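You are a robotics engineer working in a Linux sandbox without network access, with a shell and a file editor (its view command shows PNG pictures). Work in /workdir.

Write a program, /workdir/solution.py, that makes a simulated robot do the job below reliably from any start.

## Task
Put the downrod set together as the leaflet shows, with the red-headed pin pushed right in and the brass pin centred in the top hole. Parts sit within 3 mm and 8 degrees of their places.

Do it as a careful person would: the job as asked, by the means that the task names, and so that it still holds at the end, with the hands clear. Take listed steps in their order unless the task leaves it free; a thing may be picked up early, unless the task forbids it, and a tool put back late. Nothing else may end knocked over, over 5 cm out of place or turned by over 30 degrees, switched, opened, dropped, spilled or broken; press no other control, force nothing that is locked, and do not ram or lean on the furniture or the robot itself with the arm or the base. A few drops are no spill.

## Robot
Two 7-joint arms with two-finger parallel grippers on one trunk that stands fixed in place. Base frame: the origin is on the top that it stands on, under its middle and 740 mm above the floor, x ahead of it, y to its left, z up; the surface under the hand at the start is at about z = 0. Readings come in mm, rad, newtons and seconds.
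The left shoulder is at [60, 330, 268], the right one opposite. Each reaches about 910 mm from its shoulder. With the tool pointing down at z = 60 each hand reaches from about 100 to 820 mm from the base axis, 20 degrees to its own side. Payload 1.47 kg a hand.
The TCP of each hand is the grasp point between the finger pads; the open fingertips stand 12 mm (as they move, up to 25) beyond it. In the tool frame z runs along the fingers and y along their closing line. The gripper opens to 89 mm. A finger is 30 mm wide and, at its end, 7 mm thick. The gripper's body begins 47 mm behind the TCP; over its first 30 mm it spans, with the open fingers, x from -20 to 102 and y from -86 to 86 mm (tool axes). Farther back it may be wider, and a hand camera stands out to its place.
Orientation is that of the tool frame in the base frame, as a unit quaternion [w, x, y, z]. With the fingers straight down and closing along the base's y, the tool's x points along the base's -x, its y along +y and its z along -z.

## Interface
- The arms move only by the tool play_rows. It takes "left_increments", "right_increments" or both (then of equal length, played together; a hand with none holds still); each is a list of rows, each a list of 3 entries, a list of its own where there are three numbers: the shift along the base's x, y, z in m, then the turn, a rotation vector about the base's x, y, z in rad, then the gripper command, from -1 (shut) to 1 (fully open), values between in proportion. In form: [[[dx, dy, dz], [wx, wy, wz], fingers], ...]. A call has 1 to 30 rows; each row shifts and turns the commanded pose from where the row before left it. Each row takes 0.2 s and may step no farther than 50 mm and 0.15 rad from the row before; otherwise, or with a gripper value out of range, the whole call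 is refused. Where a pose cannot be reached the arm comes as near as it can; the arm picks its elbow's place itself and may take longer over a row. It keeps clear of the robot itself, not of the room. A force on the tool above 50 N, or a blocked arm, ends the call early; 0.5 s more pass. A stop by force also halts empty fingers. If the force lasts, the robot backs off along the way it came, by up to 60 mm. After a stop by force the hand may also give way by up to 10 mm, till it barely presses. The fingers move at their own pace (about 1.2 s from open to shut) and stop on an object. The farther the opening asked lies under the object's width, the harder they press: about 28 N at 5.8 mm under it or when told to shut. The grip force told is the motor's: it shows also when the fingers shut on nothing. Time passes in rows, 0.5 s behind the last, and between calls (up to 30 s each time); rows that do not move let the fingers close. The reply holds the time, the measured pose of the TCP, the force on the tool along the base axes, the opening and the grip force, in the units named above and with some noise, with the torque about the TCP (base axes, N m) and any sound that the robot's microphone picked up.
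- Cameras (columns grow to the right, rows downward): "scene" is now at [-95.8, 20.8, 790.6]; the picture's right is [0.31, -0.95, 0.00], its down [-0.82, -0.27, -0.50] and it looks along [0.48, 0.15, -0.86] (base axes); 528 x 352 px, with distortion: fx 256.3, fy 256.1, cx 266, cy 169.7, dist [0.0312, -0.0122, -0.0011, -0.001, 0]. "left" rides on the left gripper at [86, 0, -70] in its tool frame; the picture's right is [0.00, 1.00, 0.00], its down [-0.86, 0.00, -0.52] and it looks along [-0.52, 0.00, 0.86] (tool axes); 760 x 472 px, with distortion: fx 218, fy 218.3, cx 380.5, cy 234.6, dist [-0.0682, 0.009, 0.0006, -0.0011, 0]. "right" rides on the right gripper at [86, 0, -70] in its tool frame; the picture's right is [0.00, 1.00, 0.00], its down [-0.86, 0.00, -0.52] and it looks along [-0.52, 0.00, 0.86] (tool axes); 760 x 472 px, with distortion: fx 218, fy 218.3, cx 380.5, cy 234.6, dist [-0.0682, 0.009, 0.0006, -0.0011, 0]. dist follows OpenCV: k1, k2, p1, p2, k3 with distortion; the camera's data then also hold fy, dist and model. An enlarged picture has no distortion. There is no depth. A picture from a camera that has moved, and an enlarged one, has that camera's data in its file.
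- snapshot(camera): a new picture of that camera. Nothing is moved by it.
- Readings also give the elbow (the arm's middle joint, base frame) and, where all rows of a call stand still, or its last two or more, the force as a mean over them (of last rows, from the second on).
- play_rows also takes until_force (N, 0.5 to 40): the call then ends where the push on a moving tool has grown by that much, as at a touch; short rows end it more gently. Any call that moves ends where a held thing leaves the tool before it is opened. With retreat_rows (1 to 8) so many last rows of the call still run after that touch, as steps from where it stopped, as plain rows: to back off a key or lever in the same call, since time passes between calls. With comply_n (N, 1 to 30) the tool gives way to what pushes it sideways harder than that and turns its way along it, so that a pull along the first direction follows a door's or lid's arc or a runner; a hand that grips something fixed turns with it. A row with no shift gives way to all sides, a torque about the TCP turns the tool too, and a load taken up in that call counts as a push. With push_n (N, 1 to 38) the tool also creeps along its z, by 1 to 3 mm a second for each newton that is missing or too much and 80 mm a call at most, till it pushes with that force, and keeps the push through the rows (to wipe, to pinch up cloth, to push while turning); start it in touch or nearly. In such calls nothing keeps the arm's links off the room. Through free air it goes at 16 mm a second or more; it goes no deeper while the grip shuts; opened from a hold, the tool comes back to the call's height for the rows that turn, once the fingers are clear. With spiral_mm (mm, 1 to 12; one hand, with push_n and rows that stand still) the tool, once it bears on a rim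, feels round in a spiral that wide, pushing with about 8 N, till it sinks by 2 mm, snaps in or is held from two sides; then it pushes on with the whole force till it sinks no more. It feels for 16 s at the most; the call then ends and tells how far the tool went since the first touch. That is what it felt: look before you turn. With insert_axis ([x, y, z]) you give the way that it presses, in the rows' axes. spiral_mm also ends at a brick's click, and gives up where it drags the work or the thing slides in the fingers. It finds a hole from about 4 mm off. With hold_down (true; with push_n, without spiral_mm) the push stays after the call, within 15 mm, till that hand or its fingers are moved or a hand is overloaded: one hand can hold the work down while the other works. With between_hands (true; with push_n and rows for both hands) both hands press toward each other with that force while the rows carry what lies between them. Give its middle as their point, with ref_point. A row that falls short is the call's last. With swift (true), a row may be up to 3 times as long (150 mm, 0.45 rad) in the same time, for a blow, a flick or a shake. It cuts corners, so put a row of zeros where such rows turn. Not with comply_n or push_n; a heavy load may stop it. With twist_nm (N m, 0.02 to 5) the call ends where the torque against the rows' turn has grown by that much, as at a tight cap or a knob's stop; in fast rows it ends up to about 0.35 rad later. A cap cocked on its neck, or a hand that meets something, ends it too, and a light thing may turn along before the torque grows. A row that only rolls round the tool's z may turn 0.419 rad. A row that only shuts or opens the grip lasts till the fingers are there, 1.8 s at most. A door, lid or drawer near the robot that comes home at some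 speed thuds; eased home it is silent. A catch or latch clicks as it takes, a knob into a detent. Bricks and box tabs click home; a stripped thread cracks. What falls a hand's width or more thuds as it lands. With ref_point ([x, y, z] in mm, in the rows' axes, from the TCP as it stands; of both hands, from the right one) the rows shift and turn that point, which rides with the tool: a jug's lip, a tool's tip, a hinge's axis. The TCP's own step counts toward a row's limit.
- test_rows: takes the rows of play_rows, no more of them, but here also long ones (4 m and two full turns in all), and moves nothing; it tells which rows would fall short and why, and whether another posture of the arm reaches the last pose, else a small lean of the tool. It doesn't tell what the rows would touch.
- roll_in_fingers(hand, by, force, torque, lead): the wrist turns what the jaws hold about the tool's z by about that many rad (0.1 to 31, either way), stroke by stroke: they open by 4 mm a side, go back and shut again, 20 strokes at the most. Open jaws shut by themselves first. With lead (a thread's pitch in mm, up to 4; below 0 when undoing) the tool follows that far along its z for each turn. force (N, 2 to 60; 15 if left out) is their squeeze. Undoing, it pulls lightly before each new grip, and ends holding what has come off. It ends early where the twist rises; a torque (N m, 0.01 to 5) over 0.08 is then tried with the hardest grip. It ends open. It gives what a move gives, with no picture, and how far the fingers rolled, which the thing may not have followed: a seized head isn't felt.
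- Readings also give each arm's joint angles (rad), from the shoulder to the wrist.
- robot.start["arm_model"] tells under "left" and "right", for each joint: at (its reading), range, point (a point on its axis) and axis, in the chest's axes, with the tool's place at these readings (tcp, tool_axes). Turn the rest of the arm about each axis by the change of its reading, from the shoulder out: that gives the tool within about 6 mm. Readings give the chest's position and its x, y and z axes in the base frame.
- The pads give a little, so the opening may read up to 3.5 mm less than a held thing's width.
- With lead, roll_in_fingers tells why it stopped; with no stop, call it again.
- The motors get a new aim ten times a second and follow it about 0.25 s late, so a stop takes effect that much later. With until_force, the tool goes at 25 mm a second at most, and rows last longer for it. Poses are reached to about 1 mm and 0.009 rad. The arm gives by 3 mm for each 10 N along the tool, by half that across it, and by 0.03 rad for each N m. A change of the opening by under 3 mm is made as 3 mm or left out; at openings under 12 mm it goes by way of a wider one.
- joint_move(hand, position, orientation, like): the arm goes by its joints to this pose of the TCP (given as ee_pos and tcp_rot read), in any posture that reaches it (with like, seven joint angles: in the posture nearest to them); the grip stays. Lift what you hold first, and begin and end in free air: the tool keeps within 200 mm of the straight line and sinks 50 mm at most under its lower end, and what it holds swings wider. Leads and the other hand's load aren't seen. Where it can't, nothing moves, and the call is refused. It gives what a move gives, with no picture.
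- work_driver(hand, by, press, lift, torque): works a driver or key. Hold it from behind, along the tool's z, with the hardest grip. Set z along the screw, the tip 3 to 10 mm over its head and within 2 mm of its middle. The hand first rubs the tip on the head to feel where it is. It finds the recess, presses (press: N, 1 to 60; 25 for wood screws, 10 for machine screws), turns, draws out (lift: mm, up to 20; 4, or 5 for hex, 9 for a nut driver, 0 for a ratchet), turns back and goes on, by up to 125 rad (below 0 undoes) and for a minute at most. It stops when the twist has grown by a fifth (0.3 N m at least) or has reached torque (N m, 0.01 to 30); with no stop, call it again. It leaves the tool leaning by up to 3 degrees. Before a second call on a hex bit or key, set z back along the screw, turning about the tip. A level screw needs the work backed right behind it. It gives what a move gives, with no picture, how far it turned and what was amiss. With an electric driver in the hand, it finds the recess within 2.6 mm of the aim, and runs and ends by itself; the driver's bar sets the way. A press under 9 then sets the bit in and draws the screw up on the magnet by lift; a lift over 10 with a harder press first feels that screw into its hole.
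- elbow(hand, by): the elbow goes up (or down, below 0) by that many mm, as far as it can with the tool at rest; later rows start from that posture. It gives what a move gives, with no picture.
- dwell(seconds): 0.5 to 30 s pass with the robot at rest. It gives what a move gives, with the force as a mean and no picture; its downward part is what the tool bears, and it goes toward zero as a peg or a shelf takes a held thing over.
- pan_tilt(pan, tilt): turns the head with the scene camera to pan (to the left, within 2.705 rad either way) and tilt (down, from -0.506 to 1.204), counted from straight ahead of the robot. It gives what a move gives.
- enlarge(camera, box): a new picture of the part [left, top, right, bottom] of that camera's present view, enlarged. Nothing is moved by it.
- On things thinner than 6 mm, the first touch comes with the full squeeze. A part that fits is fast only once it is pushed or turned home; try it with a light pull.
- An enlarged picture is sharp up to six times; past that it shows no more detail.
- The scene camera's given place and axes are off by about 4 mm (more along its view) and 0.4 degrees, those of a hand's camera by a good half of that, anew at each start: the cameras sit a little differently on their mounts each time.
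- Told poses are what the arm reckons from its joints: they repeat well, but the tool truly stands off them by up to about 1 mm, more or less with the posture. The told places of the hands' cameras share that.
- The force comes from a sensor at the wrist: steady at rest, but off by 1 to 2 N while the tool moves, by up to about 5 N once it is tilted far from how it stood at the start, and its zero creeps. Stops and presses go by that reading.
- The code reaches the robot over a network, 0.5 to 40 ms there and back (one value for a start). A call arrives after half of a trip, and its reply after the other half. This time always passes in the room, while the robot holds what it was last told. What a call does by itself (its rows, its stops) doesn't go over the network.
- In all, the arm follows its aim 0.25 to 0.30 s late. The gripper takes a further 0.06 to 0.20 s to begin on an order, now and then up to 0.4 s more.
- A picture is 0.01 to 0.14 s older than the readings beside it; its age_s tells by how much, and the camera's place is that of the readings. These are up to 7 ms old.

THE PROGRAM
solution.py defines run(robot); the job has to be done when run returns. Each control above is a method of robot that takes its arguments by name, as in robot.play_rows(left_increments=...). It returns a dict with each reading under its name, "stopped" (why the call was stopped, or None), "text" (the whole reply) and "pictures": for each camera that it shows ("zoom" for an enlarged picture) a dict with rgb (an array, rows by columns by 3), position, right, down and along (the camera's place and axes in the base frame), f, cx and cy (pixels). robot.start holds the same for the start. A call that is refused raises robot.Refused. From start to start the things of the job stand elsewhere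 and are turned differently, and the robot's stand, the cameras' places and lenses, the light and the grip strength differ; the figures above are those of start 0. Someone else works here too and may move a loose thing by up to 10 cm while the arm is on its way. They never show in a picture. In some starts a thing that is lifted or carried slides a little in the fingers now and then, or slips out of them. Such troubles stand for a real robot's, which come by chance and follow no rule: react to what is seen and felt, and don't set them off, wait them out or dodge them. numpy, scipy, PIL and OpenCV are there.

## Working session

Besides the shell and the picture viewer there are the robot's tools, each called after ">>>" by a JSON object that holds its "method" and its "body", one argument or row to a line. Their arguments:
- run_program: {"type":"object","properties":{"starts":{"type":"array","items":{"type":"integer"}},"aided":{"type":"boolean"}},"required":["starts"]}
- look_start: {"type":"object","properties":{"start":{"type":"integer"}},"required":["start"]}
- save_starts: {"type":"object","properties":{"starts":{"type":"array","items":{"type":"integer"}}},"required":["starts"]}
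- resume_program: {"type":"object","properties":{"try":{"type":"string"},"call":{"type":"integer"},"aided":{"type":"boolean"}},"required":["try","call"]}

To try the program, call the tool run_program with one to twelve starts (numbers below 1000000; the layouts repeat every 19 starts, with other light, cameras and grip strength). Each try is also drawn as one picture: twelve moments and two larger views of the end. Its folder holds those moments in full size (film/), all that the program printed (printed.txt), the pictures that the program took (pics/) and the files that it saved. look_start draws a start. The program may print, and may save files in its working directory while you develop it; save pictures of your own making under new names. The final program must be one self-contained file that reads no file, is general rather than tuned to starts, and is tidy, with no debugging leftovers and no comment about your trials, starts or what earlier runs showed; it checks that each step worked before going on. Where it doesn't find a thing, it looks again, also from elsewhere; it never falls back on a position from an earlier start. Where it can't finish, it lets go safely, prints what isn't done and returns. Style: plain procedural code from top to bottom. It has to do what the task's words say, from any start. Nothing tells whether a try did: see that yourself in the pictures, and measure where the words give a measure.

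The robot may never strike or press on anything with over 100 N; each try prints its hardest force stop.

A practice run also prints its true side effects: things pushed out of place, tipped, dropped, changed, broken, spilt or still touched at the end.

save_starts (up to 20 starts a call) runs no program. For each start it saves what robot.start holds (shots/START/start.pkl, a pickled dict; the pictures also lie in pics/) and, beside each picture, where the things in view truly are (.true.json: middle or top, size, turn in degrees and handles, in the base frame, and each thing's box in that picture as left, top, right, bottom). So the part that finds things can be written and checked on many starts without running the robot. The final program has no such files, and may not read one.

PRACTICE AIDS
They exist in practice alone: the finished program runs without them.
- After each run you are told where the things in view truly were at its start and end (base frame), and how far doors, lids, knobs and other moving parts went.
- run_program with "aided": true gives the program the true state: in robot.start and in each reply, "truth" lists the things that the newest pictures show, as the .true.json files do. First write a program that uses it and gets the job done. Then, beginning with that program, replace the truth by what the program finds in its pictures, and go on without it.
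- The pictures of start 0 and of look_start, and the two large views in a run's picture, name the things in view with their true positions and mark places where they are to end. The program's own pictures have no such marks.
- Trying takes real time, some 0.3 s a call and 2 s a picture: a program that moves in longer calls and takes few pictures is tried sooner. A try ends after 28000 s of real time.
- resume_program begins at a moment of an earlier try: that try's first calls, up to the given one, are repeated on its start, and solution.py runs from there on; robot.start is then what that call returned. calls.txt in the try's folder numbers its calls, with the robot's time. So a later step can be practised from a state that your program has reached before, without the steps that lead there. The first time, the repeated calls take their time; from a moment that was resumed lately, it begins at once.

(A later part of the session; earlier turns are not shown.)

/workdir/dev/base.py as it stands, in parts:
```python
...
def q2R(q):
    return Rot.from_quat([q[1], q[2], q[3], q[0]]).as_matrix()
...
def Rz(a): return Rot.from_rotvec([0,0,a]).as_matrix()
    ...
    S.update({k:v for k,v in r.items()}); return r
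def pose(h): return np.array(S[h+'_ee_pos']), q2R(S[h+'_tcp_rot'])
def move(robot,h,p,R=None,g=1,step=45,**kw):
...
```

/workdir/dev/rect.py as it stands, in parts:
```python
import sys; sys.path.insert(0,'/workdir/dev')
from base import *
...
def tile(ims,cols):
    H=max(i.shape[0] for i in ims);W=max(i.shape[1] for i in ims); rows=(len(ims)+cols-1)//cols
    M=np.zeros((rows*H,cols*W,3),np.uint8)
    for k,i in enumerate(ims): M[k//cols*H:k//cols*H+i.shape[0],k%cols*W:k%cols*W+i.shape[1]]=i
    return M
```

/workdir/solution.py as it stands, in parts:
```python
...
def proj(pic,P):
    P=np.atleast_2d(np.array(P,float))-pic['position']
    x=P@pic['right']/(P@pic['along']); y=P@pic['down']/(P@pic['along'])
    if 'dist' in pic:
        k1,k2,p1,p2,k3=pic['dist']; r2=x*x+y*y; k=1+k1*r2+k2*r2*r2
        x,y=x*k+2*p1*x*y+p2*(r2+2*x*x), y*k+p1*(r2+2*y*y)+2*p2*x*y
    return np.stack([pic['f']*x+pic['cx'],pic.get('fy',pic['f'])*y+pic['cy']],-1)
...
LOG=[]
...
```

```bash
cd /workdir; cat > dev/vis.py <<'EOF'
import numpy as np, cv2
from scipy.optimize import least_squares
from scipy.spatial.transform import Rotation

def turn(v): return Rotation.from_rotvec(v).as_matrix()
def unit(v):
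    v=np.asarray(v,float); return v/np.maximum(np.linalg.norm(v,axis=-1,keepdims=True),1e-9)

def solid(profile, marks=()):
    profile=np.array(profile,float)
    low=profile[:,1].min()
    mask=np.zeros((int(np.ptp(profile[:,1])*5)+8,int(profile[:,0].max()*5)+8),np.uint8)
    cv2.fillPoly(mask,[np.round(((profile-[0,low])*5+[0,3])*16).astype(np.int32)],1,shift=4)
    mask=cv2.erode(mask,np.ones((5,5),np.uint8))
    return dict(profile=profile,low=low,mask=mask>0,marks=marks,size=np.hypot(2*profile[:,0].max(),np.ptp(profile[:,1])))

def hidden(shape,points,eye):
    steps=np.arange(0.6,shape['size'],0.6)
    ray=points[:,None]+unit(eye-points)[:,None]*steps[:,None]
    mask=shape['mask']
    r=np.clip(np.round(np.hypot(ray[...,0],ray[...,1])*5).astype(int),0,mask.shape[1]-1)
    z=np.clip(np.round((ray[...,2]-shape['low'])*5+3).astype(int),0,mask.shape[0]-1)
    return mask[z,r].any(1)

def outline(shape,eye,gap=1.5):
    a=shape['profile']; d=np.roll(a,-1,0)-a
    n=unit(d[:,::-1]*[1,-1])
    rho,az=np.hypot(eye[0],eye[1]),np.arctan2(eye[1],eye[0])
    P,T,K=[],[],[]
    for i,(r,z) in enumerate(a):
        if r>0:
            t=np.linspace(0,2*np.pi,int(np.clip(2*np.pi*r/gap,24,90)),endpoint=False)
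            face=[m[0]*(rho*np.cos(t)-r)+m[1]*(eye[2]-z)>0 for m in (n[i-1],n[i])]
            t=az+t[(face[0]|face[1]) if n[i-1]@n[i]<0.8 else face[0]!=face[1]]
            P.append(np.c_[r*np.cos(t),r*np.sin(t),z+0*t]); T.append(np.c_[-np.sin(t),np.cos(t),0*t]); K+= [i]*len(t)
        c=n[i,0]*r-n[i,1]*(eye[2]-z)
        if n[i,0]>0 and abs(c)<n[i,0]*rho:
            count=int(np.ceil(np.linalg.norm(d[i])/gap))
            rz=a[i]+d[i]*(np.arange(count)[:,None]+0.5)/count
            for t in az+np.array([1,-1])*np.arccos(c/(n[i,0]*rho)):
                e=np.array([[np.cos(t),np.sin(t),0],[0,0,1]])
                P.append(rz@e); T.append(np.tile(unit(d[i])@e,(count,1))); K+=[100+i]*count
    for j,m in enumerate(shape['marks']):
        P.append(m); T.append(unit(np.roll(m,-1,0)-np.roll(m,1,0))); K+=[200+j]*len(m)
    P,T,K=np.vstack(P),np.vstack(T),np.array(K)
    seen=~hidden(shape,P,eye)
    return P[seen],T[seen],K[seen]

def project(view,points):
    q=(np.asarray(points,float)-view['eye'])@view['axes']
    depth=np.maximum(q[...,2],1.0)
    x,y=q[...,0]/depth,q[...,1]/depth
    k1,k2,p1,p2=view['dist'][:4]
    r2=np.minimum(x*x+y*y,9.0); k=1+k1*r2+k2*r2*r2
    return np.stack([view['f']*(x*k+2*p1*x*y+p2*(r2+2*x*x))+view['cx'],view['fy']*(y*k+p1*(r2+2*y*y)+2*p2*x*y)+view['cy']],-1)

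def sample(image,uv):
    flat=np.ascontiguousarray(uv.reshape(-1,uv.shape[-2],2),np.float32)
    out=cv2.remap(image,flat,None,cv2.INTER_LINEAR,borderMode=cv2.BORDER_CONSTANT)
    return out.reshape(uv.shape[:-1]+image.shape[2:])

def edges(view,blur,uv,normal):
    if blur not in view:
        im=cv2.GaussianBlur(np.sqrt(view['rgb'].astype(np.float32)+12),(0,0),blur)
        gx,gy=cv2.Sobel(im,-1,1,0)*blur/8,cv2.Sobel(im,-1,0,1)*blur/8
        view[blur]=np.dstack([(gx*gx).mean(2),(gx*gy).mean(2),(gy*gy).mean(2)])
    j=sample(view[blur],uv); nx,ny=normal[...,0],normal[...,1]
    across=j[...,0]*nx*nx+2*j[...,1]*nx*ny+j[...,2]*ny*ny
    return np.sqrt(np.maximum(3*across-2*(j[...,0]+j[...,2]),0))

def soft(e): return e/(e+0.15)

def match(shape,view,origin,axes,reach):
    local,tangent,K=outline(shape,(view['eye']-origin)@axes)
    uv=project(view,origin+local@axes.T)
    normal=unit(project(view,origin+(local+0.2*tangent)@axes.T)-uv)[:,::-1]*[1,-1]
    px=view['f']/np.linalg.norm(view['eye']-origin)
    shift=np.zeros(2); span=max(reach*px,2.0)
    for blur in (4.0,2.0,1.0):
        if blur>1 and span<5*blur: continue
        line=np.arange(-span,span+0.01,0.7*blur if blur==1 else blur)
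        grid=shift+np.stack(np.meshgrid(line,line),-1).reshape(-1,2)
        score=soft(edges(view,blur,uv+grid[:,None],normal)).mean(1)
        shift=grid[score.argmax()]; span=min(span,2.5*blur)
    t=np.arange(-3,3.01,0.5)
    e=edges(view,1.0,uv+shift+t[:,None,None]*normal,normal)
    peak=(e[1:-1]>=e[:-2])&(e[1:-1]>e[2:])
    k=(peak*soft(e[1:-1])*np.exp(-t[1:-1,None]**2/8)).argmax(0)+1; i=np.arange(len(uv))
    lo,mid,hi=e[k-1,i],e[k,i],e[k+1,i]
    off=t[k]+0.25*np.clip((hi-lo)/np.maximum(2*mid-lo-hi,1e-6),-1,1)
    weight=soft(mid)*peak[k-1,i]
    return dict(view=view,local=local,normal=normal,target=uv+shift+off[:,None]*normal,weight=weight,score=score.max(),K=K)

def misfit(m,view,origin,axes):
    return ((project(view,origin+m['local']@axes.T)-m['target'])*m['normal']).sum(1)*m['weight']

def draw(shape,view,origin,axes,sc=1,im=None):
    local,_,_=outline(shape,(view['eye']-origin)@axes)
    uv=project(view,origin+local@axes.T)
    if im is None:
        im=cv2.resize((255*(view['rgb'][...,::-1]/255.)**0.7).astype(np.uint8),None,fx=sc,fy=sc,interpolation=cv2.INTER_CUBIC)
    for u,v in (uv+0.5)*sc-0.5: cv2.circle(im,(int(round(u)),int(round(v))),1 if sc>1 else 0,(0,255,0),-1)
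    return im,uv
CAM_AXES=np.array([[0,1,0],[-.8555,0,-.5178],[-.5178,0,.8555]]).T
CAM_AT=np.array([86.,0,-70])
def make_view(pic,tcp,tool,mount=np.zeros(6)):
    v=dict(rgb=pic['rgb'],f=pic['f'],fy=pic.get('fy',pic['f']),cx=pic['cx'],cy=pic['cy'],dist=pic.get('dist',np.zeros(5)),tcp=np.array(tcp,float),tool=tool)
    return mounted(v,mount)
def mounted(v,mount):
    v.update(eye=v['tcp']+v['tool']@(CAM_AT+mount[:3]),axes=v['tool']@turn(mount[3:])@CAM_AXES); return v
def cross_hole(R,z,r,side):
    t=np.linspace(0,2*np.pi,20,endpoint=False); y=r*np.cos(t)
    return np.c_[side*np.sqrt(R*R-y*y),y,z+r*np.sin(t)]
def bolt_hole(R,a,r,z):
    t=np.linspace(0,2*np.pi,14,endpoint=False)
    return np.c_[R*np.cos(a)+r*np.cos(t),R*np.sin(a)+r*np.sin(t),z+0*t]
EOF
cat > dev/shapes0.py <<'EOF'
from vis import *
SH=dict(
coup=solid([(10.9,0),(36,0),(36,4),(18,4),(16,6),(16,36),(12.3,36),(10.9,34.6)],[bolt_hole(27.5,np.pi/4+k*np.pi/2,2.6,4) for k in range(4)]+[cross_hole(16,21,3.4,s) for s in (1,-1)]),
ring=solid([(12,0),(23.3,0),(24,0.7),(24,10.3),(23.3,11),(12,11),(11.1,10.1),(11.1,0.9)]),
ball=solid([(12,0),(15,0),(18.5,5),(21,11),(22.5,17),(23,23),(23,29),(22,30),(12,30),(11,29),(11,1)]),
cup=solid([(11.5,0),(22,0),(32,8),(40,18),(46,29),(49,39),(50,46),(48.5,46),(47.5,39),(44.5,29),(38.5,18.5),(31,9),(22,2),(11.5,2)]),
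cover=solid([(38,0),(40,0),(40,22),(37,26),(28,32),(16.5,36),(16.5,45),(15.5,46),(11,46),(11,33),(38,22)]),
rod=solid([(8.5,0),(9.7,0),(10.5,0.8),(10.5,144.2),(9.7,145),(8.5,145)],[cross_hole(10.5,127,3.2,s) for s in (1,-1)]),
)
EOF
cat > dev/meas.py <<'EOF'
import sys; sys.path.insert(0,'/workdir/dev')
from rect import *
from shapes0 import *
np.set_printoptions(precision=2,suppress=True,linewidth=200)
A=pickle.load(open('runs/004_start0/log.pkl','rb')); B=pickle.load(open('runs/005_start0/log.pkl','rb'))
pos=dict(cup=[410,-83,0],ring=[300,315,0],ball=[190,142,0],coup=[408,221,np.radians(-171)],rod=[370,405,np.radians(-60)],cover=[204,430,0])
ims=[]
for L,h in ((A,'right'),(B[:8],'left')):
    names=sorted({e['tag'] for e in L}); x=np.r_[np.zeros(6),np.ravel([pos[n] for n in names]),np.zeros(3*len(L))]; x0=x.copy()
    V=[make_view(e['pic'],e['S'][h+'_ee_pos'],q2R(e['S'][h+'_tcp_rot'])) for e in L]
    def P(x,i):
        k=6+3*names.index(L[i]['tag']); j=6+3*len(names)+3*i
        return np.array([x[k],x[k+1],0])+x[j:j+3],Rz(x[k+2])
    sig=np.r_[[2]*3,[0.004]*3,[5,5,0.1]*len(names),[0.3]*(3*len(L))]
    for reach in (5,2,0.5,0.3):
        M=[match(SH[e['tag']],mounted(V[i],x[:6]),*P(x,i),reach) for i,e in enumerate(L)]
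        f=lambda x: np.r_[np.hstack([0.5*misfit(M[i],mounted(V[i],x[:6]),*P(x,i)) for i in range(len(L))]),(x-x0)/sig]
        x=least_squares(f,x,loss='soft_l1',f_scale=0.5,x_scale=sig,max_nfev=8).x
    print(h,'mount',x[:3],x[3:6]*1000)
    for k,n in enumerate(names): print(n,x[6+3*k:8+3*k],np.degrees(x[8+3*k]))
    for i,e in enumerate(L): print(e['tag'],x[6+3*len(names)+3*i:][:3],M[i]['score'])
    for n in names:
        idx=[i for i,e in enumerate(L) if e['tag']==n]
        for K in np.unique(np.hstack([M[i]['K'] for i in idx])):
            def g(d):
                out=[]
                for i in idx:
                    m=M[i]; s=m['K']==K; loc=m['local'][s].copy()
                    if K<200: loc[:,:2]+=unit(loc[:,:2])*d[0]; loc[:,2]+=d[1]
                    elif len(loc):
                        c=SH[n]['marks'][K-200].mean(0)
                        if len(SH[n]['marks'][K-200])==14: loc+=unit(loc-c)*d[0]; loc[:,:2]+=unit(c[:2])*d[1]
                        else: loc[:,1:]+=unit((loc-c)[:,1:])*d[0]; loc[:,2]+=d[1]
                    out.append(misfit(dict(local=loc,target=m['target'][s],normal=m['normal'][s],weight=m['weight'][s]),mounted(V[i],x[:6]),*P(x,i)))
                return np.r_[np.hstack(out),d*0.5]
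            r=least_squares(g,np.zeros(2),loss='soft_l1',f_scale=0.3)
            w=np.hstack([M[i]['weight'][M[i]['K']==K] for i in idx])
            if K<100 or K>=200: print('  ',n,K,SH[n]['profile'][K] if K<100 else '',r.x,len(w),w.mean().round(2))
        for i in (idx[0],idx[-1]):
            im,uv=draw(SH[n],V[i],*P(x,i),sc=1); c=uv.mean(0).astype(int) if n!='rod' else (380,236)
            ims.append(cv2.getRectSubPix(im,(390,390),(float(c[0]),float(c[1])))[::-1,::-1])
cv2.imwrite('pics/m1.png',tile(ims,4))
EOF
time python3 dev/meas.py
```

```text
right mount [-1.64 -1.49  0.01] [-1.68  7.2   0.19]
ball [189.98 142.05] -4.310071258266321
coup [408.26 220.86] -171.25823754066303
cup [410.09 -83.51] 3.5606212121643153
ring [300.2  315.16] 0.3255621393796529
cup [-0.82 -0.11 -0.05] 0.6443992843597572
cup [ 0.17 -0.01  0.36] 0.657241943575874
cup [-0.08  0.23 -0.08] 0.6948471267313594
cup [ 0.01  0.21 -0.03] 0.6945414487483942
cup [ 0.14 -0.61  0.24] 0.7008218961283862
ring [0.39 0.6  1.91] 0.7034170815022593
ring [0.32 0.22 1.13] 0.7774786437142971
ring [-0.34 -0.35 -0.17] 0.8029786227346049
ring [-0.35 -0.27 -0.41] 0.7336675753239061
ball [-0.05 -0.1  -0.03] 0.07448994505164455
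ball [0.36 0.03 0.6 ] 0.6965689101389373
ball [ 0.05 -0.08  0.07] 0.7354302744248127
ball [-0.37  0.24  0.97] 0.6838751046014531
coup [-0.09 -0.06 -0.54] 0.5911809075628849
coup [-0.39  0.03 -0.67] 0.7134764524599762
coup [ 0.08 -0.21 -0.21] 0.6907725441335333
coup [ 1.19  1.29 -0.63] 0.6682249810491054
   ball 1 [15.  0.] [0.95 0.51] 23 0.33
   ball 2 [18.5  5. ] [1.28 1.45] 15 0.63
   ball 3 [21. 11.] [-0.08 -1.01] 35 0.63
   ball 4 [22.5 17. ] [ 0.02 -0.75] 24 0.72
   ball 5 [23. 23.] [-0.25 -0.06] 31 0.25
   ball 6 [23. 29.] [-0.05  0.01] 325 0.61
   ball 7 [22. 30.] [-0.03  0.12] 360 0.62
   ball 8 [12. 30.] [0.03 0.09] 200 0.59
   ball 9 [11. 29.] [ 0.05 -0.06] 167 0.53
   ball 10 [11.  1.] [-0.21 -0.8 ] 55 0.26
   coup 0 [10.9  0. ] [-0.17 -0.31] 28 0.3
   coup 1 [36.  0.] [-0.24 -0.2 ] 150 0.61
   coup 2 [36.  4.] [0.16 0.24] 323 0.79
   coup 3 [18.  4.] [0.07 0.23] 190 0.68
   coup 4 [16.  6.] [0.1  0.28] 142 0.68
   coup 5 [16. 36.] [ 0.06 -0.35] 268 0.56
   coup 6 [12.3 36. ] [-0.49 -0.34] 204 0.81
   coup 7 [10.9 34.6] [ 0.05 -0.26] 165 0.89
   coup 200  [ 0.1  -0.62] 56 0.89
   coup 201  [ 0.07 -0.45] 46 0.85
   coup 202  [ 0.14 -0.31] 19 0.83
   coup 203  [ 0.09 -0.46] 56 0.92
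   coup 204  [-0.15  0.33] 80 0.81
   coup 205  [-0.49 -0.33] 3 0.76
   cup 0 [11.5  0. ] [-0.13  0.62] 100 0.85
   cup 1 [22.  0.] [-0.03  0.04] 5 0.2
   cup 2 [32.  8.] [-0.36 -0.26] 18 0.36
   cup 3 [40. 18.] [ 0.18 -0.84] 6 0.64
   cup 4 [46. 29.] [ 0.15 -1.67] 32 0.61
   cup 5 [49. 39.] [ 0.38 -0.15] 68 0.66
   cup 6 [50. 46.] [-0.05 -0.22] 450 0.8
   cup 7 [48.5 46. ] [-0.04  0.5 ] 450 0.89
   cup 8 [47.5 39. ] [-0.28  1.08] 20 0.88
   cup 12 [22.  2.] [ 0.11 -0.38] 375 0.3
   cup 13 [11.5  2. ] [-0.41 -0.4 ] 192 0.84
   ring 0 [12.  0.] [ 0.01 -0.13] 7 0.72
   ring 1 [23.3  0. ] [0.58 0.31] 27 0.8
   ring 2 [24.   0.7] [-0.11 -0.41] 160 0.65
   ring 3 [24.  10.3] [-0.08  0.12] 325 0.74
   ring 4 [23.3 11. ] [0.15 0.06] 360 0.77
   ring 5 [12. 11.] [-0.05  0.04] 200 0.82
   ring 6 [11.1 10.1] [-0.16 -0.12] 169 0.82
   ring 7 [11.1  0.9] [-0.12  0.01] 78 0.66
left mount [-0.48  1.29 -5.52] [ 1.04 17.6  -1.92]
cover [203.99 430.52] 0.19793597406725885
rod [369.82 405.34] -59.78166451096819
rod [ 0.12 -0.62  0.16] 0.6436747801111354
rod [-0.17  0.16  0.13] 0.6714242191990417
rod [-0.18  0.04 -0.35] 0.5061453395267904
rod [0.31 0.   0.3 ] 0.6630672968320087
cover [ 0.07 -0.06 -0.36] 0.6228973418734179
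cover [-0.05  0.14  0.07] 0.6476700441780112
cover [-0.03 -0.34 -0.03] 0.6679693698718548
cover [ 0.01  0.12 -1.33] 0.6973043170851618
   cover 1 [40.  0.] [ 0.01 -0.1 ] 146 0.83
   cover 2 [40. 22.] [-0.22  0.31] 154 0.87
   cover 3 [37. 26.] [0.13 0.24] 33 0.86
   cover 4 [28. 32.] [-0.19 -0.4 ] 8 0.24
   cover 5 [16.5 36. ] [ 0.44 -1.05] 142 0.5
   cover 6 [16.5 45. ] [ 0.06 -0.1 ] 250 0.67
   cover 7 [15.5 46. ] [0.41 0.01] 256 0.62
   cover 8 [11. 46.] [-0.28  0.29] 184 0.86
   cover 9 [11. 33.] [-0.21 -1.53] 57 0.32
   rod 2 [10.5  0.8] [0. 0.] 84 0.0
   rod 3 [ 10.5 144.2] [-0.04 -0.16] 158 0.74
   rod 4 [  9.7 145. ] [0.04 0.04] 160 0.72
   rod 5 [  8.5 145. ] [ 0.14 -0.01] 140 0.89
   rod 200  [-0.01  0.52] 60 0.75
   rod 201  [0.   0.41] 20 0.82
real	0m8.144s
user	0m10.007s
sys	0m0.530s
```

View /workdir/pics/m1.png

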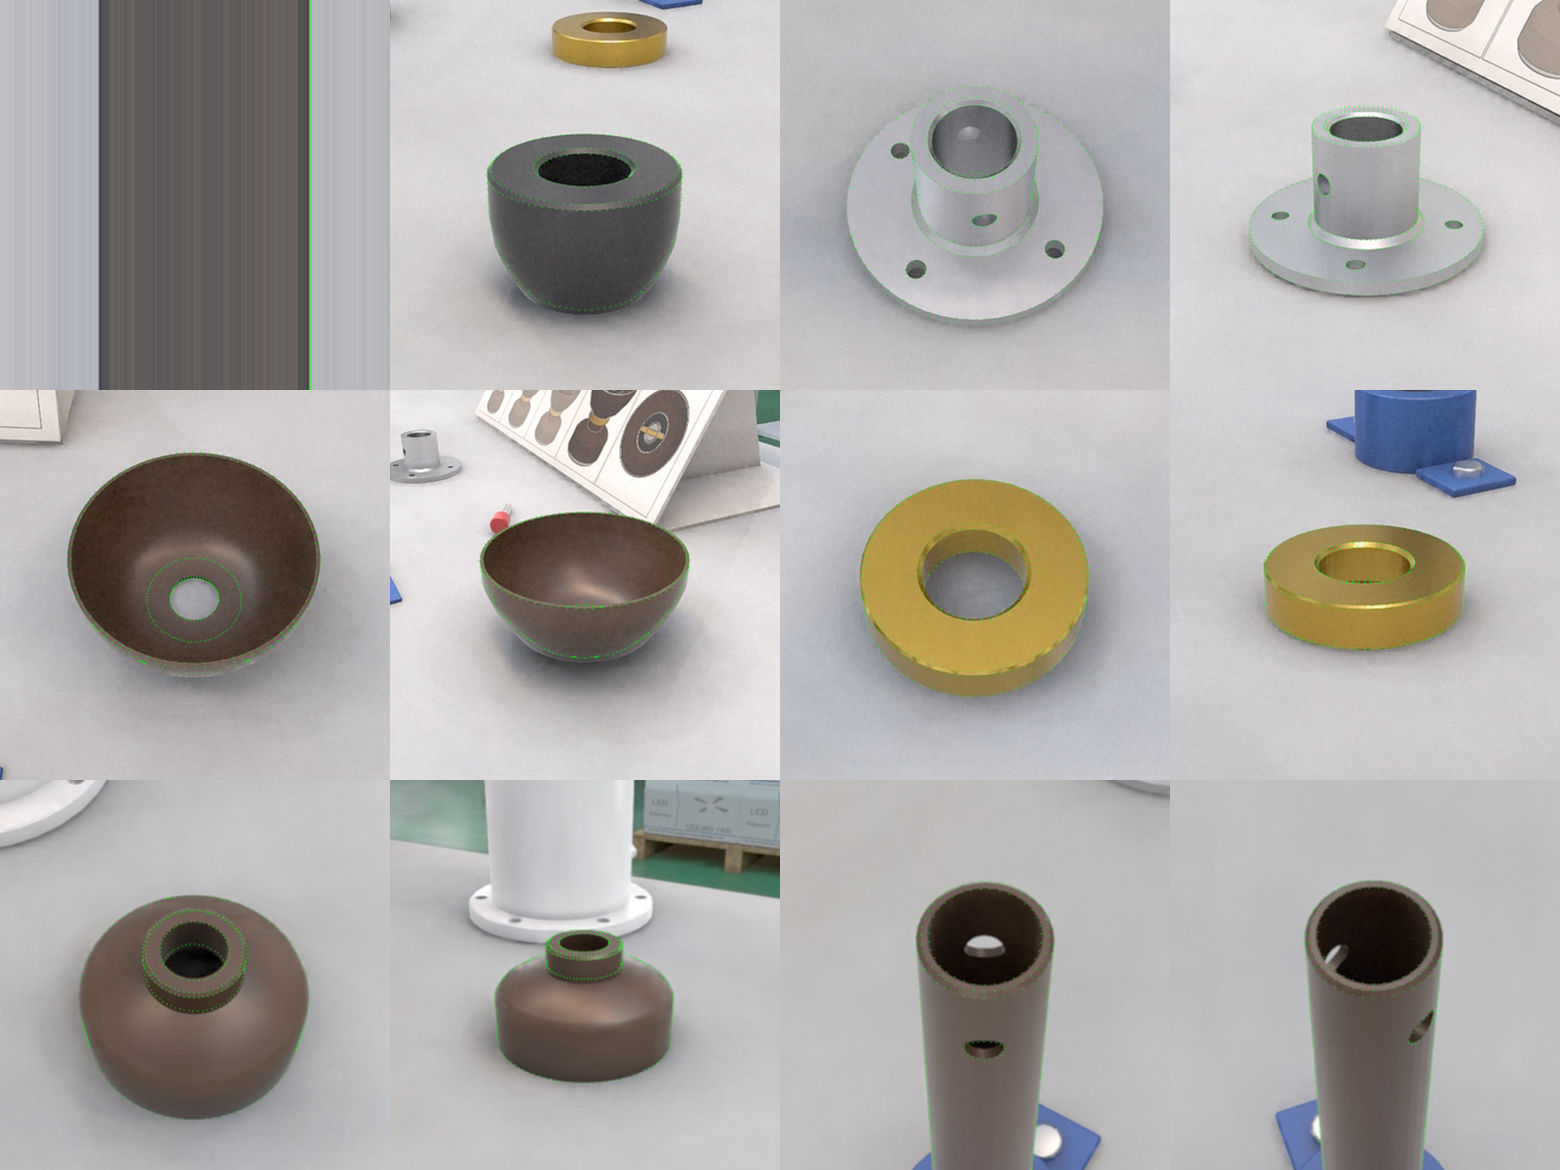

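```bash
cd /workdir; cat > dev/mot.py <<'EOF'
import pickle
SHOULDER={'left':np.array([60.,330.]),'right':np.array([60.,-330.])}
now={}; MOUNT={'left':np.zeros(6),'right':np.zeros(6)}; GRIP={'left':1.0,'right':1.0}; LENS={}; LOG=[]
def wrap(a): return (a+np.pi)%(2*np.pi)-np.pi
def heading(a): return np.array([np.cos(a),np.sin(a),0.])
def bearing(v): return np.arctan2(v[1],v[0])
UP=np.array([0,0,1.])
def tool_axes(cam,pitch=0.,roll=0.):
    return turn(UP*cam)@turn([0,pitch,0])@turn([roll,0,0])@np.diag([1.,-1,-1])
def note(r): now.update(r); return r
def pose(h):
    w,x,y,z=now[h+'_tcp_rot']; return np.array(now[h+'_ee_pos'],float),Rotation.from_quat([x,y,z,w]).as_matrix()
def rows_for(h,path):
    p,R=pose(h); rows=[]
    for q,Q in path:
        rows.append([((q-p)/1000).tolist(),Rotation.from_matrix(Q@R.T).as_rotvec().tolist(),GRIP[h]]); p,R=q,Q
    return rows
def play(robot,h,rows,**kw):
    for i in range(0,len(rows),30):
        r=note(robot.play_rows(**{h+'_increments':rows[i:i+30]},**kw))
        if r['stopped']: print('  stopped:',r['stopped']); return False
    return True
def still(h,n): return [[[0,0,0],[0,0,0],GRIP[h]]]*n
def line(p,R,q,Q,step=40):
    w=Rotation.from_matrix(Q@R.T).as_rotvec(); n=int(np.ceil(max(np.linalg.norm(q-p)/step,np.linalg.norm(w)/0.13,1e-3)))
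    return [(p+(q-p)*s,turn(w*s)@R) for s in np.arange(1,n+1)/n]
def move(robot,h,q,Q=None,step=40,**kw):
    p,R=pose(h)
    return play(robot,h,rows_for(h,line(p,R,np.array(q,float),R if Q is None else Q,step))+still(h,0 if kw else 2),**kw)
def settle(robot,h,q,Q=None,step=20):
    for i in range(3):
        if not move(robot,h,q,Q,step): return False
        if np.linalg.norm(pose(h)[0]-q)<0.2: break
    return True
def swing(h,p,R,q,Q,step=40):
    b0,b1=bearing(p[:2]-SHOULDER[h]),bearing(q[:2]-SHOULDER[h])
    c0,c1=[bearing(np.cross(UP,M[:,1])[:2]+M[:2,0]) for M in (R,Q)]
    c0=b0+wrap(c0-b0); c1=b1+wrap(c1-b1)
    r0,r1=np.linalg.norm(p[:2]-SHOULDER[h]),np.linalg.norm(q[:2]-SHOULDER[h])
    L0,L1=turn(-UP*c0)@R,turn(-UP*c1)@Q; w=Rotation.from_matrix(L1@L0.T).as_rotvec()
    n=int(np.ceil(max(np.linalg.norm([r1-r0,max(r0,r1)*(b1-b0),q[2]-p[2]])/step,np.hypot(c1-c0,np.linalg.norm(w))/0.13,1e-3)))
    return [(np.r_[SHOULDER[h],p[2]+(q[2]-p[2])*s]+(r0+(r1-r0)*s)*heading(b0+(b1-b0)*s),turn(UP*(c0+(c1-c0)*s))@turn(w*s)@L0) for s in np.arange(1,n+1)/n]
def travel(robot,h,q,Q,z=230):
    p,R=pose(h); q=np.array(q,float); a=np.r_[p[:2],max(z,p[2])]; b=np.r_[q[:2],max(z,q[2])]
    ok=play(robot,h,rows_for(h,line(p,R,a,R)+swing(h,a,R,b,Q)+line(b,Q,q,Q))+still(h,2))
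    return ok and settle(robot,h,q,Q)
def grip(robot,h,width):
    GRIP[h]=float(np.clip(width/44.5-1,-1,1)); play(robot,h,still(h,1)); play(robot,h,still(h,2)); return now[h+'_grip_width']
def look(robot,h,P,radius,tag=''):
    v=make_view(dict(LENS[h]),*pose(h),MOUNT[h]); P=np.array(P,float)
    uv=project(v,P+radius*np.vstack([np.eye(3),-np.eye(3)])@v['axes'].T); c=project(v,P)
    half=np.clip(max(np.abs(uv-c)[:,1].max(),np.abs(uv-c)[:,0].max()/1.61),236/6,236)*np.array([380/236,1])
    c=np.clip(c,half,[760,472]-half)
    pic=robot.enlarge(camera=h,box=[float(x) for x in (*(c-half),*(c+half))])['pictures']['zoom']
    LOG.append(dict(tag=tag,h=h,pic=dict(pic),S={k:v for k,v in now.items() if k not in('pictures','text')},mount=MOUNT[h].copy()))
    return make_view(pic,*pose(h),MOUNT[h])
def dump(): pickle.dump(LOG,open('log.pkl','wb'))
def tr(n): return [t for t in now['truth'] if t['name']==n][0]
def begin(robot):
    note(robot.start); np.set_printoptions(precision=2,suppress=True,linewidth=200)
    for h in SHOULDER: LENS[h]=dict(rgb=None,f=218,fy=218.3,cx=380.5,cy=234.6,dist=np.array([-0.0682,0.009,0.0006,-0.0011,0]))
def lookpose(P,dist,elev,az):
    R=tool_axes(az,(np.pi/2-elev)-np.radians(31.2))
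    return np.array(P)-R@CAM_AXES[:,2]*dist-R@CAM_AT,R
EOF
cat dev/vis.py dev/mot.py > solution.py; cat >> solution.py <<'EOF'
def run(robot):
    begin(robot)
    park={'left':[300,520,330],'right':[300,-400,330]}
    for h in ('right','left'): travel(robot,h,park[h],tool_axes(bearing(np.array(park[h][:2])-SHOULDER[h])),300)
    for h in ('right','left'):
        for name,P,rad,zs in (('coup',[408,221,18],48,(75,130,260)),('ring',[300,315,6],35,(40,160))):
            b=bearing(np.array(P[:2])-SHOULDER[h])
            for z in zs:
                for c in ((-1.9,1.9) if name=='coup' else (-1.6,1.6)):
                    c=b+c
                    if name=='coup': c=b+np.sign(c-b)*np.pi/2+(0.6 if h=='right' else -0.3)*0
                    travel(robot,h,[P[0],P[1],z],tool_axes(c),230)
                    look(robot,h,P,rad,name); print(h,name,pose(h)[0],now[h+'_joint angles'],now[h+'_elbow'])
        travel(robot,h,park[h],tool_axes(bearing(np.array(park[h][:2])-SHOULDER[h])),300)
    h='left'
    for P in ([125,441,60],[170,389,60],[76,192,30],[161,262,30]):
        for dc in (0,1.5,-1.5):
            p,R=pose(h); b=bearing(np.array(P[:2])-SHOULDER[h]); a=np.r_[P[:2],200.]; Q=tool_axes(b+dc)
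            r=robot.test_rows(left_increments=rows_for(h,swing(h,p,R,a,Q,120)[::2]+[(a,Q),(np.array(P,float),Q)]))
            print(P,dc,r['text'][:400], r.keys() if dc==0 and P[0]==125 else '')
    dump()
EOF
```

```text
(no output)
```

>>> {"method": "run_program", "body": {
  "starts": [0],
  "aided": true
}}

```text
start 0: the program ran to its end; ended at 258 s after 144 calls; force stops 0; side effects: none; picture: runs/006_start0/film.png
truly, at the start (base frame, mm): motor coupling middle [408.0, 221.0, 18.0], turned -171.0 degrees; short downrod middle [370.0, 405.0, 73.0], turned -60.0 degrees; red-headed pin middle [428.0, 70.0, 5.0], turned -121.0 degrees; coupling cover middle [204.0, 430.0, 23.0], turned 135.0 degrees; trim ring middle [300.0, 315.0, 6.0], turned 62.0 degrees; ceiling cup middle [410.0, -83.0, 23.0], turned -43.0 degrees; hanger ball middle [190.0, 142.0, 15.0], turned -90.0 degrees; brass pin middle [302.0, 55.0, 6.0], turned -131.0 degrees; downrod leaflet middle [613.0, 196.0, 133.0], turned -93.0 degrees
truly, at the end (base frame, mm): motor coupling middle [408.0, 221.0, 18.0], turned -171.0 degrees; short downrod middle [370.0, 405.0, 73.0], turned -60.0 degrees; red-headed pin middle [428.0, 70.0, 5.0], turned -121.0 degrees; coupling cover middle [204.0, 430.0, 23.0], turned 135.0 degrees; trim ring middle [300.0, 315.0, 6.0], turned 62.0 degrees; ceiling cup middle [410.0, -83.0, 23.0], turned -43.0 degrees; hanger ball middle [190.0, 142.0, 15.0], turned -90.0 degrees; brass pin middle [302.0, 55.0, 6.0], turned -131.0 degrees
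] 1.5 left hand would fall short: row 8, 9, 10 (row 8: the arm would meet the robot's body; short by 23.0 mm and 0.192 rad; no clear posture reaches the last pose from here; it does with the tool turned by [-0.436, 0.297, 0.0] rad about the base axes) 
[125, 441, 60] -1.5 left hand would fall short: row 5, 6, 7 (row 5: the arm would meet the robot's body; short by 25.0 mm and 0.122 rad; no clear posture reaches the last pose from here; it does with the tool turned by [-0.471, 0.227, 0.0] rad about the base axes) 
[170, 389, 60] 0 left hand would fall short: row 3 (row 3: the arm would meet the robot's body; short by 85.0 mm and 0.0 rad; no clear posture reaches the last pose from here; it does with the tool turned by [-0.244, 0.07, 0.0] rad about the base axes) 
[170, 389, 60] 1.5 left hand would fall short: row 6, 7, 8 (row 6: the arm would meet the robot's body; short by 36.0 mm and 0.209 rad; no clear posture reaches the last pose from here) 
[170, 389, 60] -1.5 left hand would fall short: row 7, 8, 9 (row 7: the arm would meet the robot's body; short by 26.0 mm and 0.192 rad; no clear posture reaches the last pose from here) 
[76, 192, 30] 0 left hand would fall short: row 11 (row 11: joint 2, 4 at its end (1 is at the shoulder); short by 71.0 mm and 0.0 rad; another posture of the arm reaches the last pose) 
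[76, 192, 30] 1.5 left hand would fall short: row 4, 5 (row 4: the arm would meet the robot's body; short by 36.0 mm and 0.052 rad; no clear posture reaches the last pose from here; it does with the tool turned by [0.262, 0.017, 0.0] rad about the base axes) 
[76, 192, 30] -1.5 left hand would fall short: row 14, 15, 16 (row 14: the arm would meet the robot's body; short by 16.0 mm and 0.157 rad; no clear posture reaches the last pose from here; it does with the tool turned by [0.14, 0.209, 0.0] rad about the base axes) 
[161, 262, 30] 0 left hand would fall short: row 6, 7 (row 6: the arm would meet the robot's body; short by 4.0 mm and 0.017 rad; no clear posture reaches the last pose from here; it does with the tool turned by [-0.052, 0.262, 0.0] rad about the base axes) 
[161, 262, 30] 1.5 left hand would fall short: row 3, 4 (row 3: the arm would meet the robot's body; short by 42.0 mm and 0.035 rad; no clear posture reaches the last pose from here) 
[161, 262, 30] -1.5 left hand would fall short: row 10, 11, 12, 13 (row 10: the arm would meet the robot's body; short by 4.0 mm and 0.035 rad; no clear posture reaches the last pose from here)
```

```bash
cd /workdir; head -22 runs/006_start0/printed.txt | cut -c1-330; cat > dev/meas2.py <<'EOF'
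import sys; sys.path.insert(0,'/workdir/dev')
from rect import *
from shapes0 import *
np.set_printoptions(precision=2,suppress=True,linewidth=200)
SH['coup']=solid([(11,0),(36,0),(36,4),(18,4),(16,6),(16,36),(12,36),(11,34.6)],[bolt_hole(27,np.pi/4+k*np.pi/2,2.7,4) for k in range(4)]+[cross_hole(16,21.3,3.25,s) for s in (1,-1)])
A=pickle.load(open('runs/006_start0/log.pkl','rb'))
pos=dict(ring=[300,315,0],coup=[408,221,np.radians(-171)])
for h in ('right','left'):
  for names in (['coup'],['coup','ring']):
    L=[e for e in A if e['h']==h and e['tag'] in names]
    x=np.r_[np.zeros(6),np.ravel([pos[n] for n in names]),np.zeros(3*len(L)),0]; x0=x.copy()
    V=[make_view(e['pic'],e['S'][h+'_ee_pos'],q2R(e['S'][h+'_tcp_rot'])) for e in L]
    def P(x,i):
        k=6+3*names.index(L[i]['tag']); j=6+3*len(names)+3*i
        return np.array([x[k],x[k+1],x[-1]])+x[j:j+3],Rz(x[k+2])
    sig=np.r_[[2]*3,[0.004]*3,[5,5,0.1]*len(names),[0.15]*(3*len(L)),0.7]
    for reach in (5,2,0.5,0.3):
        M=[match(SH[e['tag']],mounted(V[i],x[:6]),*P(x,i),reach) for i,e in enumerate(L)]
        f=lambda x: np.r_[np.hstack([0.3*misfit(M[i],mounted(V[i],x[:6]),*P(x,i)) for i in range(len(L))]),(x-x0)/sig]
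        x=least_squares(f,x,loss='soft_l1',f_scale=0.5,x_scale=sig,max_nfev=20).x
    print(h,'mount',x[:3],x[3:6]*1000,'z',x[-1])
    for k,n in enumerate(names): print(n,x[6+3*k:8+3*k],np.degrees(x[8+3*k]))
    if len(names)==1: continue
    for i,e in enumerate(L): print(e['tag'],x[6+3*len(names)+3*i:][:3],round(M[i]['score'],2))
    for n in names:
        idx=[i for i,e in enumerate(L) if e['tag']==n]
        for K in np.unique(np.hstack([M[i]['K'] for i in idx])):
            def g(d):
                out=[]
                for i in idx:
                    m=M[i]; s=m['K']==K; loc=m['local'][s].copy()
                    if K<200: loc[:,:2]+=unit(loc[:,:2])*d[0]; loc[:,2]+=d[1]
                    elif len(loc):
                        c=SH[n]['marks'][K-200].mean(0)
                        if len(SH[n]['marks'][K-200])==14: loc+=unit(loc-c)*d[0]; loc[:,:2]+=unit(c[:2])*d[1]
                        else: loc[:,1:]+=unit((loc-c)[:,1:])*d[0]; loc[:,2]+=d[1]
                    out.append(misfit(dict(local=loc,target=m['target'][s],normal=m['normal'][s],weight=m['weight'][s]),mounted(V[i],x[:6]),*P(x,i)))
                return np.r_[np.hstack(out),d*0.5]
            r=least_squares(g,np.zeros(2),loss='soft_l1',f_scale=0.3)
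            w=np.hstack([M[i]['weight'][M[i]['K']==K] for i in idx])
            if K<100 or K>=200: print('  ',n,K,SH[n]['profile'][K] if K<100 else '',r.x,len(w),w.mean().round(2),end=';')
        print()
EOF
python3 dev/meas2.py
```

```text
right coup [408.1 221.3  74.1] [0.761, 0.822, 0.358, 1.335, -0.302, 1.037, 1.738] [226.9, -146.0, 432.1]
right coup [407.8 220.9  75.8] [0.48, 0.972, 0.833, 1.311, -0.726, 1.164, -1.211] [275.1, -175.0, 404.0]
right coup [408.2 221.2 130.3] [0.75, 0.754, 0.384, 1.288, -0.284, 1.15, 1.712] [218.9, -154.0, 447.9]
right coup [408.  220.9 130.2] [0.471, 0.923, 0.887, 1.248, -0.691, 1.281, -1.239] [267.1, -178.0, 418.1]
right coup [407.3 220.8 259.8] [0.796, 0.721, 0.396, 0.963, -0.251, 1.499, 1.676] [205.8, -151.9, 456.1]
right coup [407.7 221.6 259.9] [0.586, 0.853, 0.904, 0.925, -0.635, 1.595, -1.311] [238.9, -162.1, 435.9]
right ring [300.5 314.5  40.1] [0.979, 1.038, 0.421, 1.068, -0.403, 1.108, 1.773] [196.1, -87.9, 374.9]
right ring [299.9 315.   40. ] [0.834, 1.129, 0.731, 1.047, -0.702, 1.19, -1.307] [222.9, -98.0, 358.1]
right ring [300.  315.4 160. ] [0.984, 0.955, 0.506, 0.88, -0.417, 1.393, 1.766] [186.0, -95.1, 400.0]
right ring [300. 315. 160.] [0.864, 1.028, 0.813, 0.878, -0.675, 1.45, -1.354] [206.1, -100.0, 389.1]
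left coup [407.4 220.2  74.9] [0.703, -0.068, -0.403, 2.615, -0.045, 0.59, -1.539] [94.8, 326.9, 564.0]
left coup [407.5 221.2  75.1] [0.162, -0.066, 0.147, 2.618, 0.003, 0.588, 1.567] [91.0, 316.8, 563.8]
left coup [407.8 220.5 130.9] [0.695, -0.222, -0.389, 2.564, -0.122, 0.785, -1.47] [60.1, 356.0, 565.1]
left coup [407.6 221.3 129.6] [0.19, -0.204, 0.112, 2.564, 0.035, 0.78, 1.538] [51.1, 326.1, 566.1]
left coup [408.1 220.9 260.6] [0.709, -0.403, -0.354, 2.316, -0.145, 1.208, -1.44] [18.9, 389.0, 556.8]
left coup [407.9 221.1 260.8] [0.204, -0.379, 0.087, 2.32, 0.035, 1.199, 1.539] [1.1, 338.0, 560.0]
left ring [300.1 315.8  39.6] [0.684, -0.469, -0.845, 3.019, -0.684, 0.552, -1.159] [5.9, 423.7, 545.0]
left ring [300.9 314.9  39.9] [-0.145, -0.368, 0.281, 3.046, 0.234, 0.463, 1.447] [3.9, 307.0, 560.0]
left ring [300.1 316.  160.1] [0.66, -0.918, -0.586, 2.857, -0.499, 1.164, -1.171] [-85.0, 479.0, 481.0]
left ring [300.  314.6 159.6] [-0.152, -0.806, 0.225, 2.885, 0.176, 1.054, 1.45] [-111.9, 292.0, 508.1]
[125, 441, 60] 0 left hand would fall short: row 4 (row 4: the arm would meet the robot's body; short by 83.0 mm and 0.0 rad; another posture of the arm reaches the last pose) dict_keys(['stopped', 'text', 'left hand would fall short', 'truth', 'pictures'])
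[125, 441, 60] 1.5 left hand would fall short: row 8, 9, 10 (row 8: the arm would meet the robot's body; short by 23.0 mm and 0.192 rad; no clear posture reaches the last pose from here; it does with the tool turned by [-0.436, 0.297, 0.0] rad about the base axes) 
right mount [-1.73 -1.3   0.4 ] [-0.87  8.5   0.16] z 0.029836106650410206
coup [408.32 220.39] -171.17032868627393
right mount [-1.73 -1.39  0.4 ] [-1.19  8.1   0.12] z 0.053714463071522965
coup [408.34 220.38] -171.1709465186419
ring [300.18 315.32] -0.27704133178861534
coup [-0.33  0.29  0.01] 0.68
coup [ 0.17 -0.14  0.04] 0.6
coup [-0.08  0.08  0.02] 0.69
coup [0.01 0.06 0.04] 0.61
coup [ 0.71 -0.31 -0.03] 0.74
coup [-0.03 -0.04 -0.02] 0.71
ring [-0.01  0.03 -0.01] 0.71
ring [ 0.01  0.14 -0.02] 0.7
ring [ 0.27 -0.24 -0.01] 0.73
ring [-0.28 -0.02 -0.  ] 0.73
   coup 0 [11.  0.] [0.46 0.01] 64 0.19;   coup 1 [36.  0.] [-0.16  0.44] 198 0.6;   coup 2 [36.  4.] [0.09 0.23] 506 0.83;   coup 3 [18.  4.] [0.04 0.34] 270 0.71;   coup 4 [16.  6.] [0.07 0.42] 198 0.63;   coup 5 [16. 36.] [ 0.03 -0.37] 402 0.52;   coup 6 [12. 36.] [-0.23 -0.39] 300 0.81;   coup 7 [11.  34.6] [-0.3 -0.8] 126 0.83;   coup 200  [ 0.   -0.01] 84 0.92;   coup 201  [ 0.03 -0.14] 50 0.91;   coup 202  [ 0.01 -0.03] 84 0.93;   coup 203  [ 0.03 -0.14] 51 0.9;   coup 204  [-0.02  0.06] 60 0.79;   coup 205  [-0.01  0.07] 60 0.85;
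   ring 2 [24.   0.7] [ 0.01 -0.12] 148 0.62;   ring 3 [24.  10.3] [-0.06  0.11] 334 0.8;   ring 4 [23.3 11. ] [0.15 0.02] 360 0.65;   ring 5 [12. 11.] [-0.07  0.01] 200 0.78;   ring 6 [11.1 10.1] [-0.12 -0.28] 184 0.77;   ring 7 [11.1  0.9] [-0.2   0.07] 92 0.68;
left mount [ 1.02  1.6  -3.69] [ 1.97  9.3  -0.31] z -0.11980629209348807
coup [407.99 220.68] -171.22793987042422
left mount [ 1.23  1.71 -3.56] [ 2.19  7.83 -0.3 ] z -0.09577545389861149
coup [407.97 220.67] -171.2371201418555
ring [299.98 315.31] -0.8876077752043867
coup [-0.07  0.14 -0.03] 0.72
coup [ 0.14 -0.46 -0.04] 0.7
coup [0.24 0.06 0.08] 0.67
coup [-0.35 -0.04  0.05] 0.67
coup [-0.06 -0.7  -0.03] 0.7
coup [ 0.04  0.27 -0.02] 0.69
ring [0.09 0.02 0.03] 0.75
ring [-0.05 -0.04  0.04] 0.74
ring [-0.02 -0.07 -0.01] 0.77
ring [ 0.    0.14 -0.04] 0.77
   coup 0 [11.  0.] [0.49 0.03] 64 0.17;   coup 1 [36.  0.] [-0.14  0.62] 198 0.58;   coup 2 [36.  4.] [0.12 0.25] 508 0.87;   coup 3 [18.  4.] [-0.01  0.29] 270 0.74;   coup 4 [16.  6.] [0.06 0.54] 198 0.54;   coup 5 [16. 36.] [ 0.06 -0.32] 402 0.56;   coup 6 [12. 36.] [-0.29 -0.31] 300 0.89;   coup 7 [11.  34.6] [-0.18 -0.57] 126 0.84;   coup 200  [-0.04 -0.15] 52 0.9;   coup 201  [-0.07 -0.03] 84 0.92;   coup 202  [-0.04 -0.19] 52 0.89;   coup 203  [-0.08 -0.04] 84 0.92;   coup 204  [0.05 0.17] 60 0.6;   coup 205  [0.1  0.21] 60 0.59;
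   ring 2 [24.   0.7] [-0.03 -0.11] 148 0.59;   ring 3 [24.  10.3] [-0.12  0.11] 336 0.68;   ring 4 [23.3 11. ] [0.15 0.04] 360 0.85;   ring 5 [12. 11.] [-0.13  0.1 ] 200 0.9;   ring 6 [11.1 10.1] [-0.1  -0.23] 184 0.75;   ring 7 [11.1  0.9] [-0.07 -0.08] 92 0.63;
```

```bash
cd /workdir; cat > dev/meas3.py <<'EOF'
import sys; sys.path.insert(0,'/workdir/dev')
from rect import *
from shapes0 import *
np.set_printoptions(precision=2,suppress=True,linewidth=200)
SH['coup']=solid([(10.8,0),(36,0),(36,4.5),(18,4.5),(16,6.5),(16,36),(11.8,36),(10.8,34.2)],[bolt_hole(27,np.pi/4+k*np.pi/2,2.7,4.5) for k in range(4)]+[cross_hole(16,21.7,3.25,s) for s in (1,-1)])
SH['ring']=solid([(11.9,0),(23.4,0),(24,0.6),(24,10.4),(23.4,11),(11.9,11),(10.95,9.9),(10.95,1)])
A=pickle.load(open('runs/006_start0/log.pkl','rb'))
pos=dict(ring=[300,315,0],coup=[408,221,np.radians(-171)])
names=['coup','ring']
for h in ('right','left'):
  for mode in (0,1,2):
    L=[e for e in A if e['h']==h]
    x=np.r_[np.zeros(6),np.ravel([pos[n] for n in names]),np.zeros(3*len(L)),0,0,0,0]; x0=x.copy()
    V=[make_view(e['pic'],e['S'][h+'_ee_pos'],q2R(e['S'][h+'_tcp_rot'])) for e in L]
    RC=[Rotation.from_matrix(np.stack([e['pic'][k] for k in('right','down','along')],1)).as_matrix()@CAM_AXES.T for e in L]
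    def W(x,i):
        if mode: V[i]['tool']=turn(x[-4:-1])@RC[i]
        if mode==2: V[i]['tcp']=L[i]['pic']['position']-V[i]['tool']@CAM_AT
        return mounted(V[i],x[:6])
    def P(x,i):
        k=6+3*names.index(L[i]['tag']); j=6+3*len(names)+3*i
        return np.array([x[k],x[k+1],x[-1]])+x[j:j+3],Rz(x[k+2])
    sig=np.r_[[2]*3,[0.004]*3,[5,5,0.1]*len(names),[0.15]*(3*len(L)),[0.003]*3,0.7]
    for reach in (5,2,0.5,0.3):
        M=[match(SH[e['tag']],W(x,i),*P(x,i),reach) for i,e in enumerate(L)]
        f=lambda x: np.r_[np.hstack([0.3*misfit(M[i],W(x,i),*P(x,i)) for i in range(len(L))]),(x-x0)/sig]
        x=least_squares(f,x,loss='soft_l1',f_scale=0.5,x_scale=sig,max_nfev=20).x
    print(h,mode,'mount',x[:3],x[3:6]*1000,'z',x[-1].round(2),'base',x[-4:-1]*1000,x[6:8],x[9:11],'res',x[12:-4].reshape(-1,3).std(0), np.abs(x[12:-4]).max().round(2))
EOF
python3 dev/meas3.py
cat dev/vis.py dev/mot.py > solution.py; cat >> solution.py <<'EOF'
def run(robot):
    begin(robot); h='right'
    travel(robot,h,[350,0,150],tool_axes(0.7),250)
    def show(t):
        p,R=pose(h); print(t,now['time_s'],p,Rotation.from_matrix(R@tool_axes(0.7).T).as_rotvec()*1000,now[h+'_force'])
    show('arrive')
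    for i in range(3): note(robot.dwell(seconds=0.5)); show('dwell')
    for i in range(3): play(robot,h,still(h,1)); show('still')
    for d in ([0.2,0,0],)*4+([-0.2,0,0],)*4+([0,0,0.2],)*3+([0,0,-0.2],)*3+([0,1,0],[0,-1,0],[20,0,0],[-20,0,0],[0,0,40],[0,0,-40]):
        play(robot,h,[[(np.array(d)/1000).tolist(),[0,0,0],1]]); show(str(d))
        if np.abs(d).max()>0.5: note(robot.dwell(seconds=0.5)); show('   dwell')
    for i in range(3): settle(robot,h,np.array([350,0,150.]),tool_axes(0.7)); show('settle')
EOF
```

```text
right 0 mount [-1.58 -1.35  0.42] [-1.06  6.99  0.17] z 0.07 base [-0.  0.  0.] [408.36 220.37] [300.17 315.29] res [0.21 0.14 0.02] 0.59
right 1 mount [-1.48 -1.36  0.55] [-0.93  5.44  0.17] z 0.07 base [1.95 2.31 0.03] [408.37 220.54] [300.21 315.38] res [0.1  0.09 0.02] 0.22
right 2 mount [-1.29 -1.32  0.28] [-0.98  5.74  0.17] z 0.02 base [ 1.38  2.33 -0.19] [407.57 219.86] [299.29 314.68] res [0.1  0.06 0.04] 0.23
left 0 mount [ 1.47  1.67 -3.51] [ 1.93  6.43 -0.26] z -0.1 base [0. 0. 0.] [407.96 220.65] [299.98 315.33] res [0.14 0.19 0.03] 0.54
left 1 mount [ 1.59  1.66 -3.39] [ 1.88  5.14 -0.27] z -0.11 base [ 0.99  1.8  -0.05] [408.06 220.56] [299.93 315.31] res [0.11 0.18 0.04] 0.54
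left 2 mount [ 1.89  1.77 -2.9 ] [ 1.88  5.   -0.36] z -0.12 base [1.14 1.73 0.14] [408.38 219.93] [300.12 314.61] res [0.1  0.13 0.04] 0.33
```

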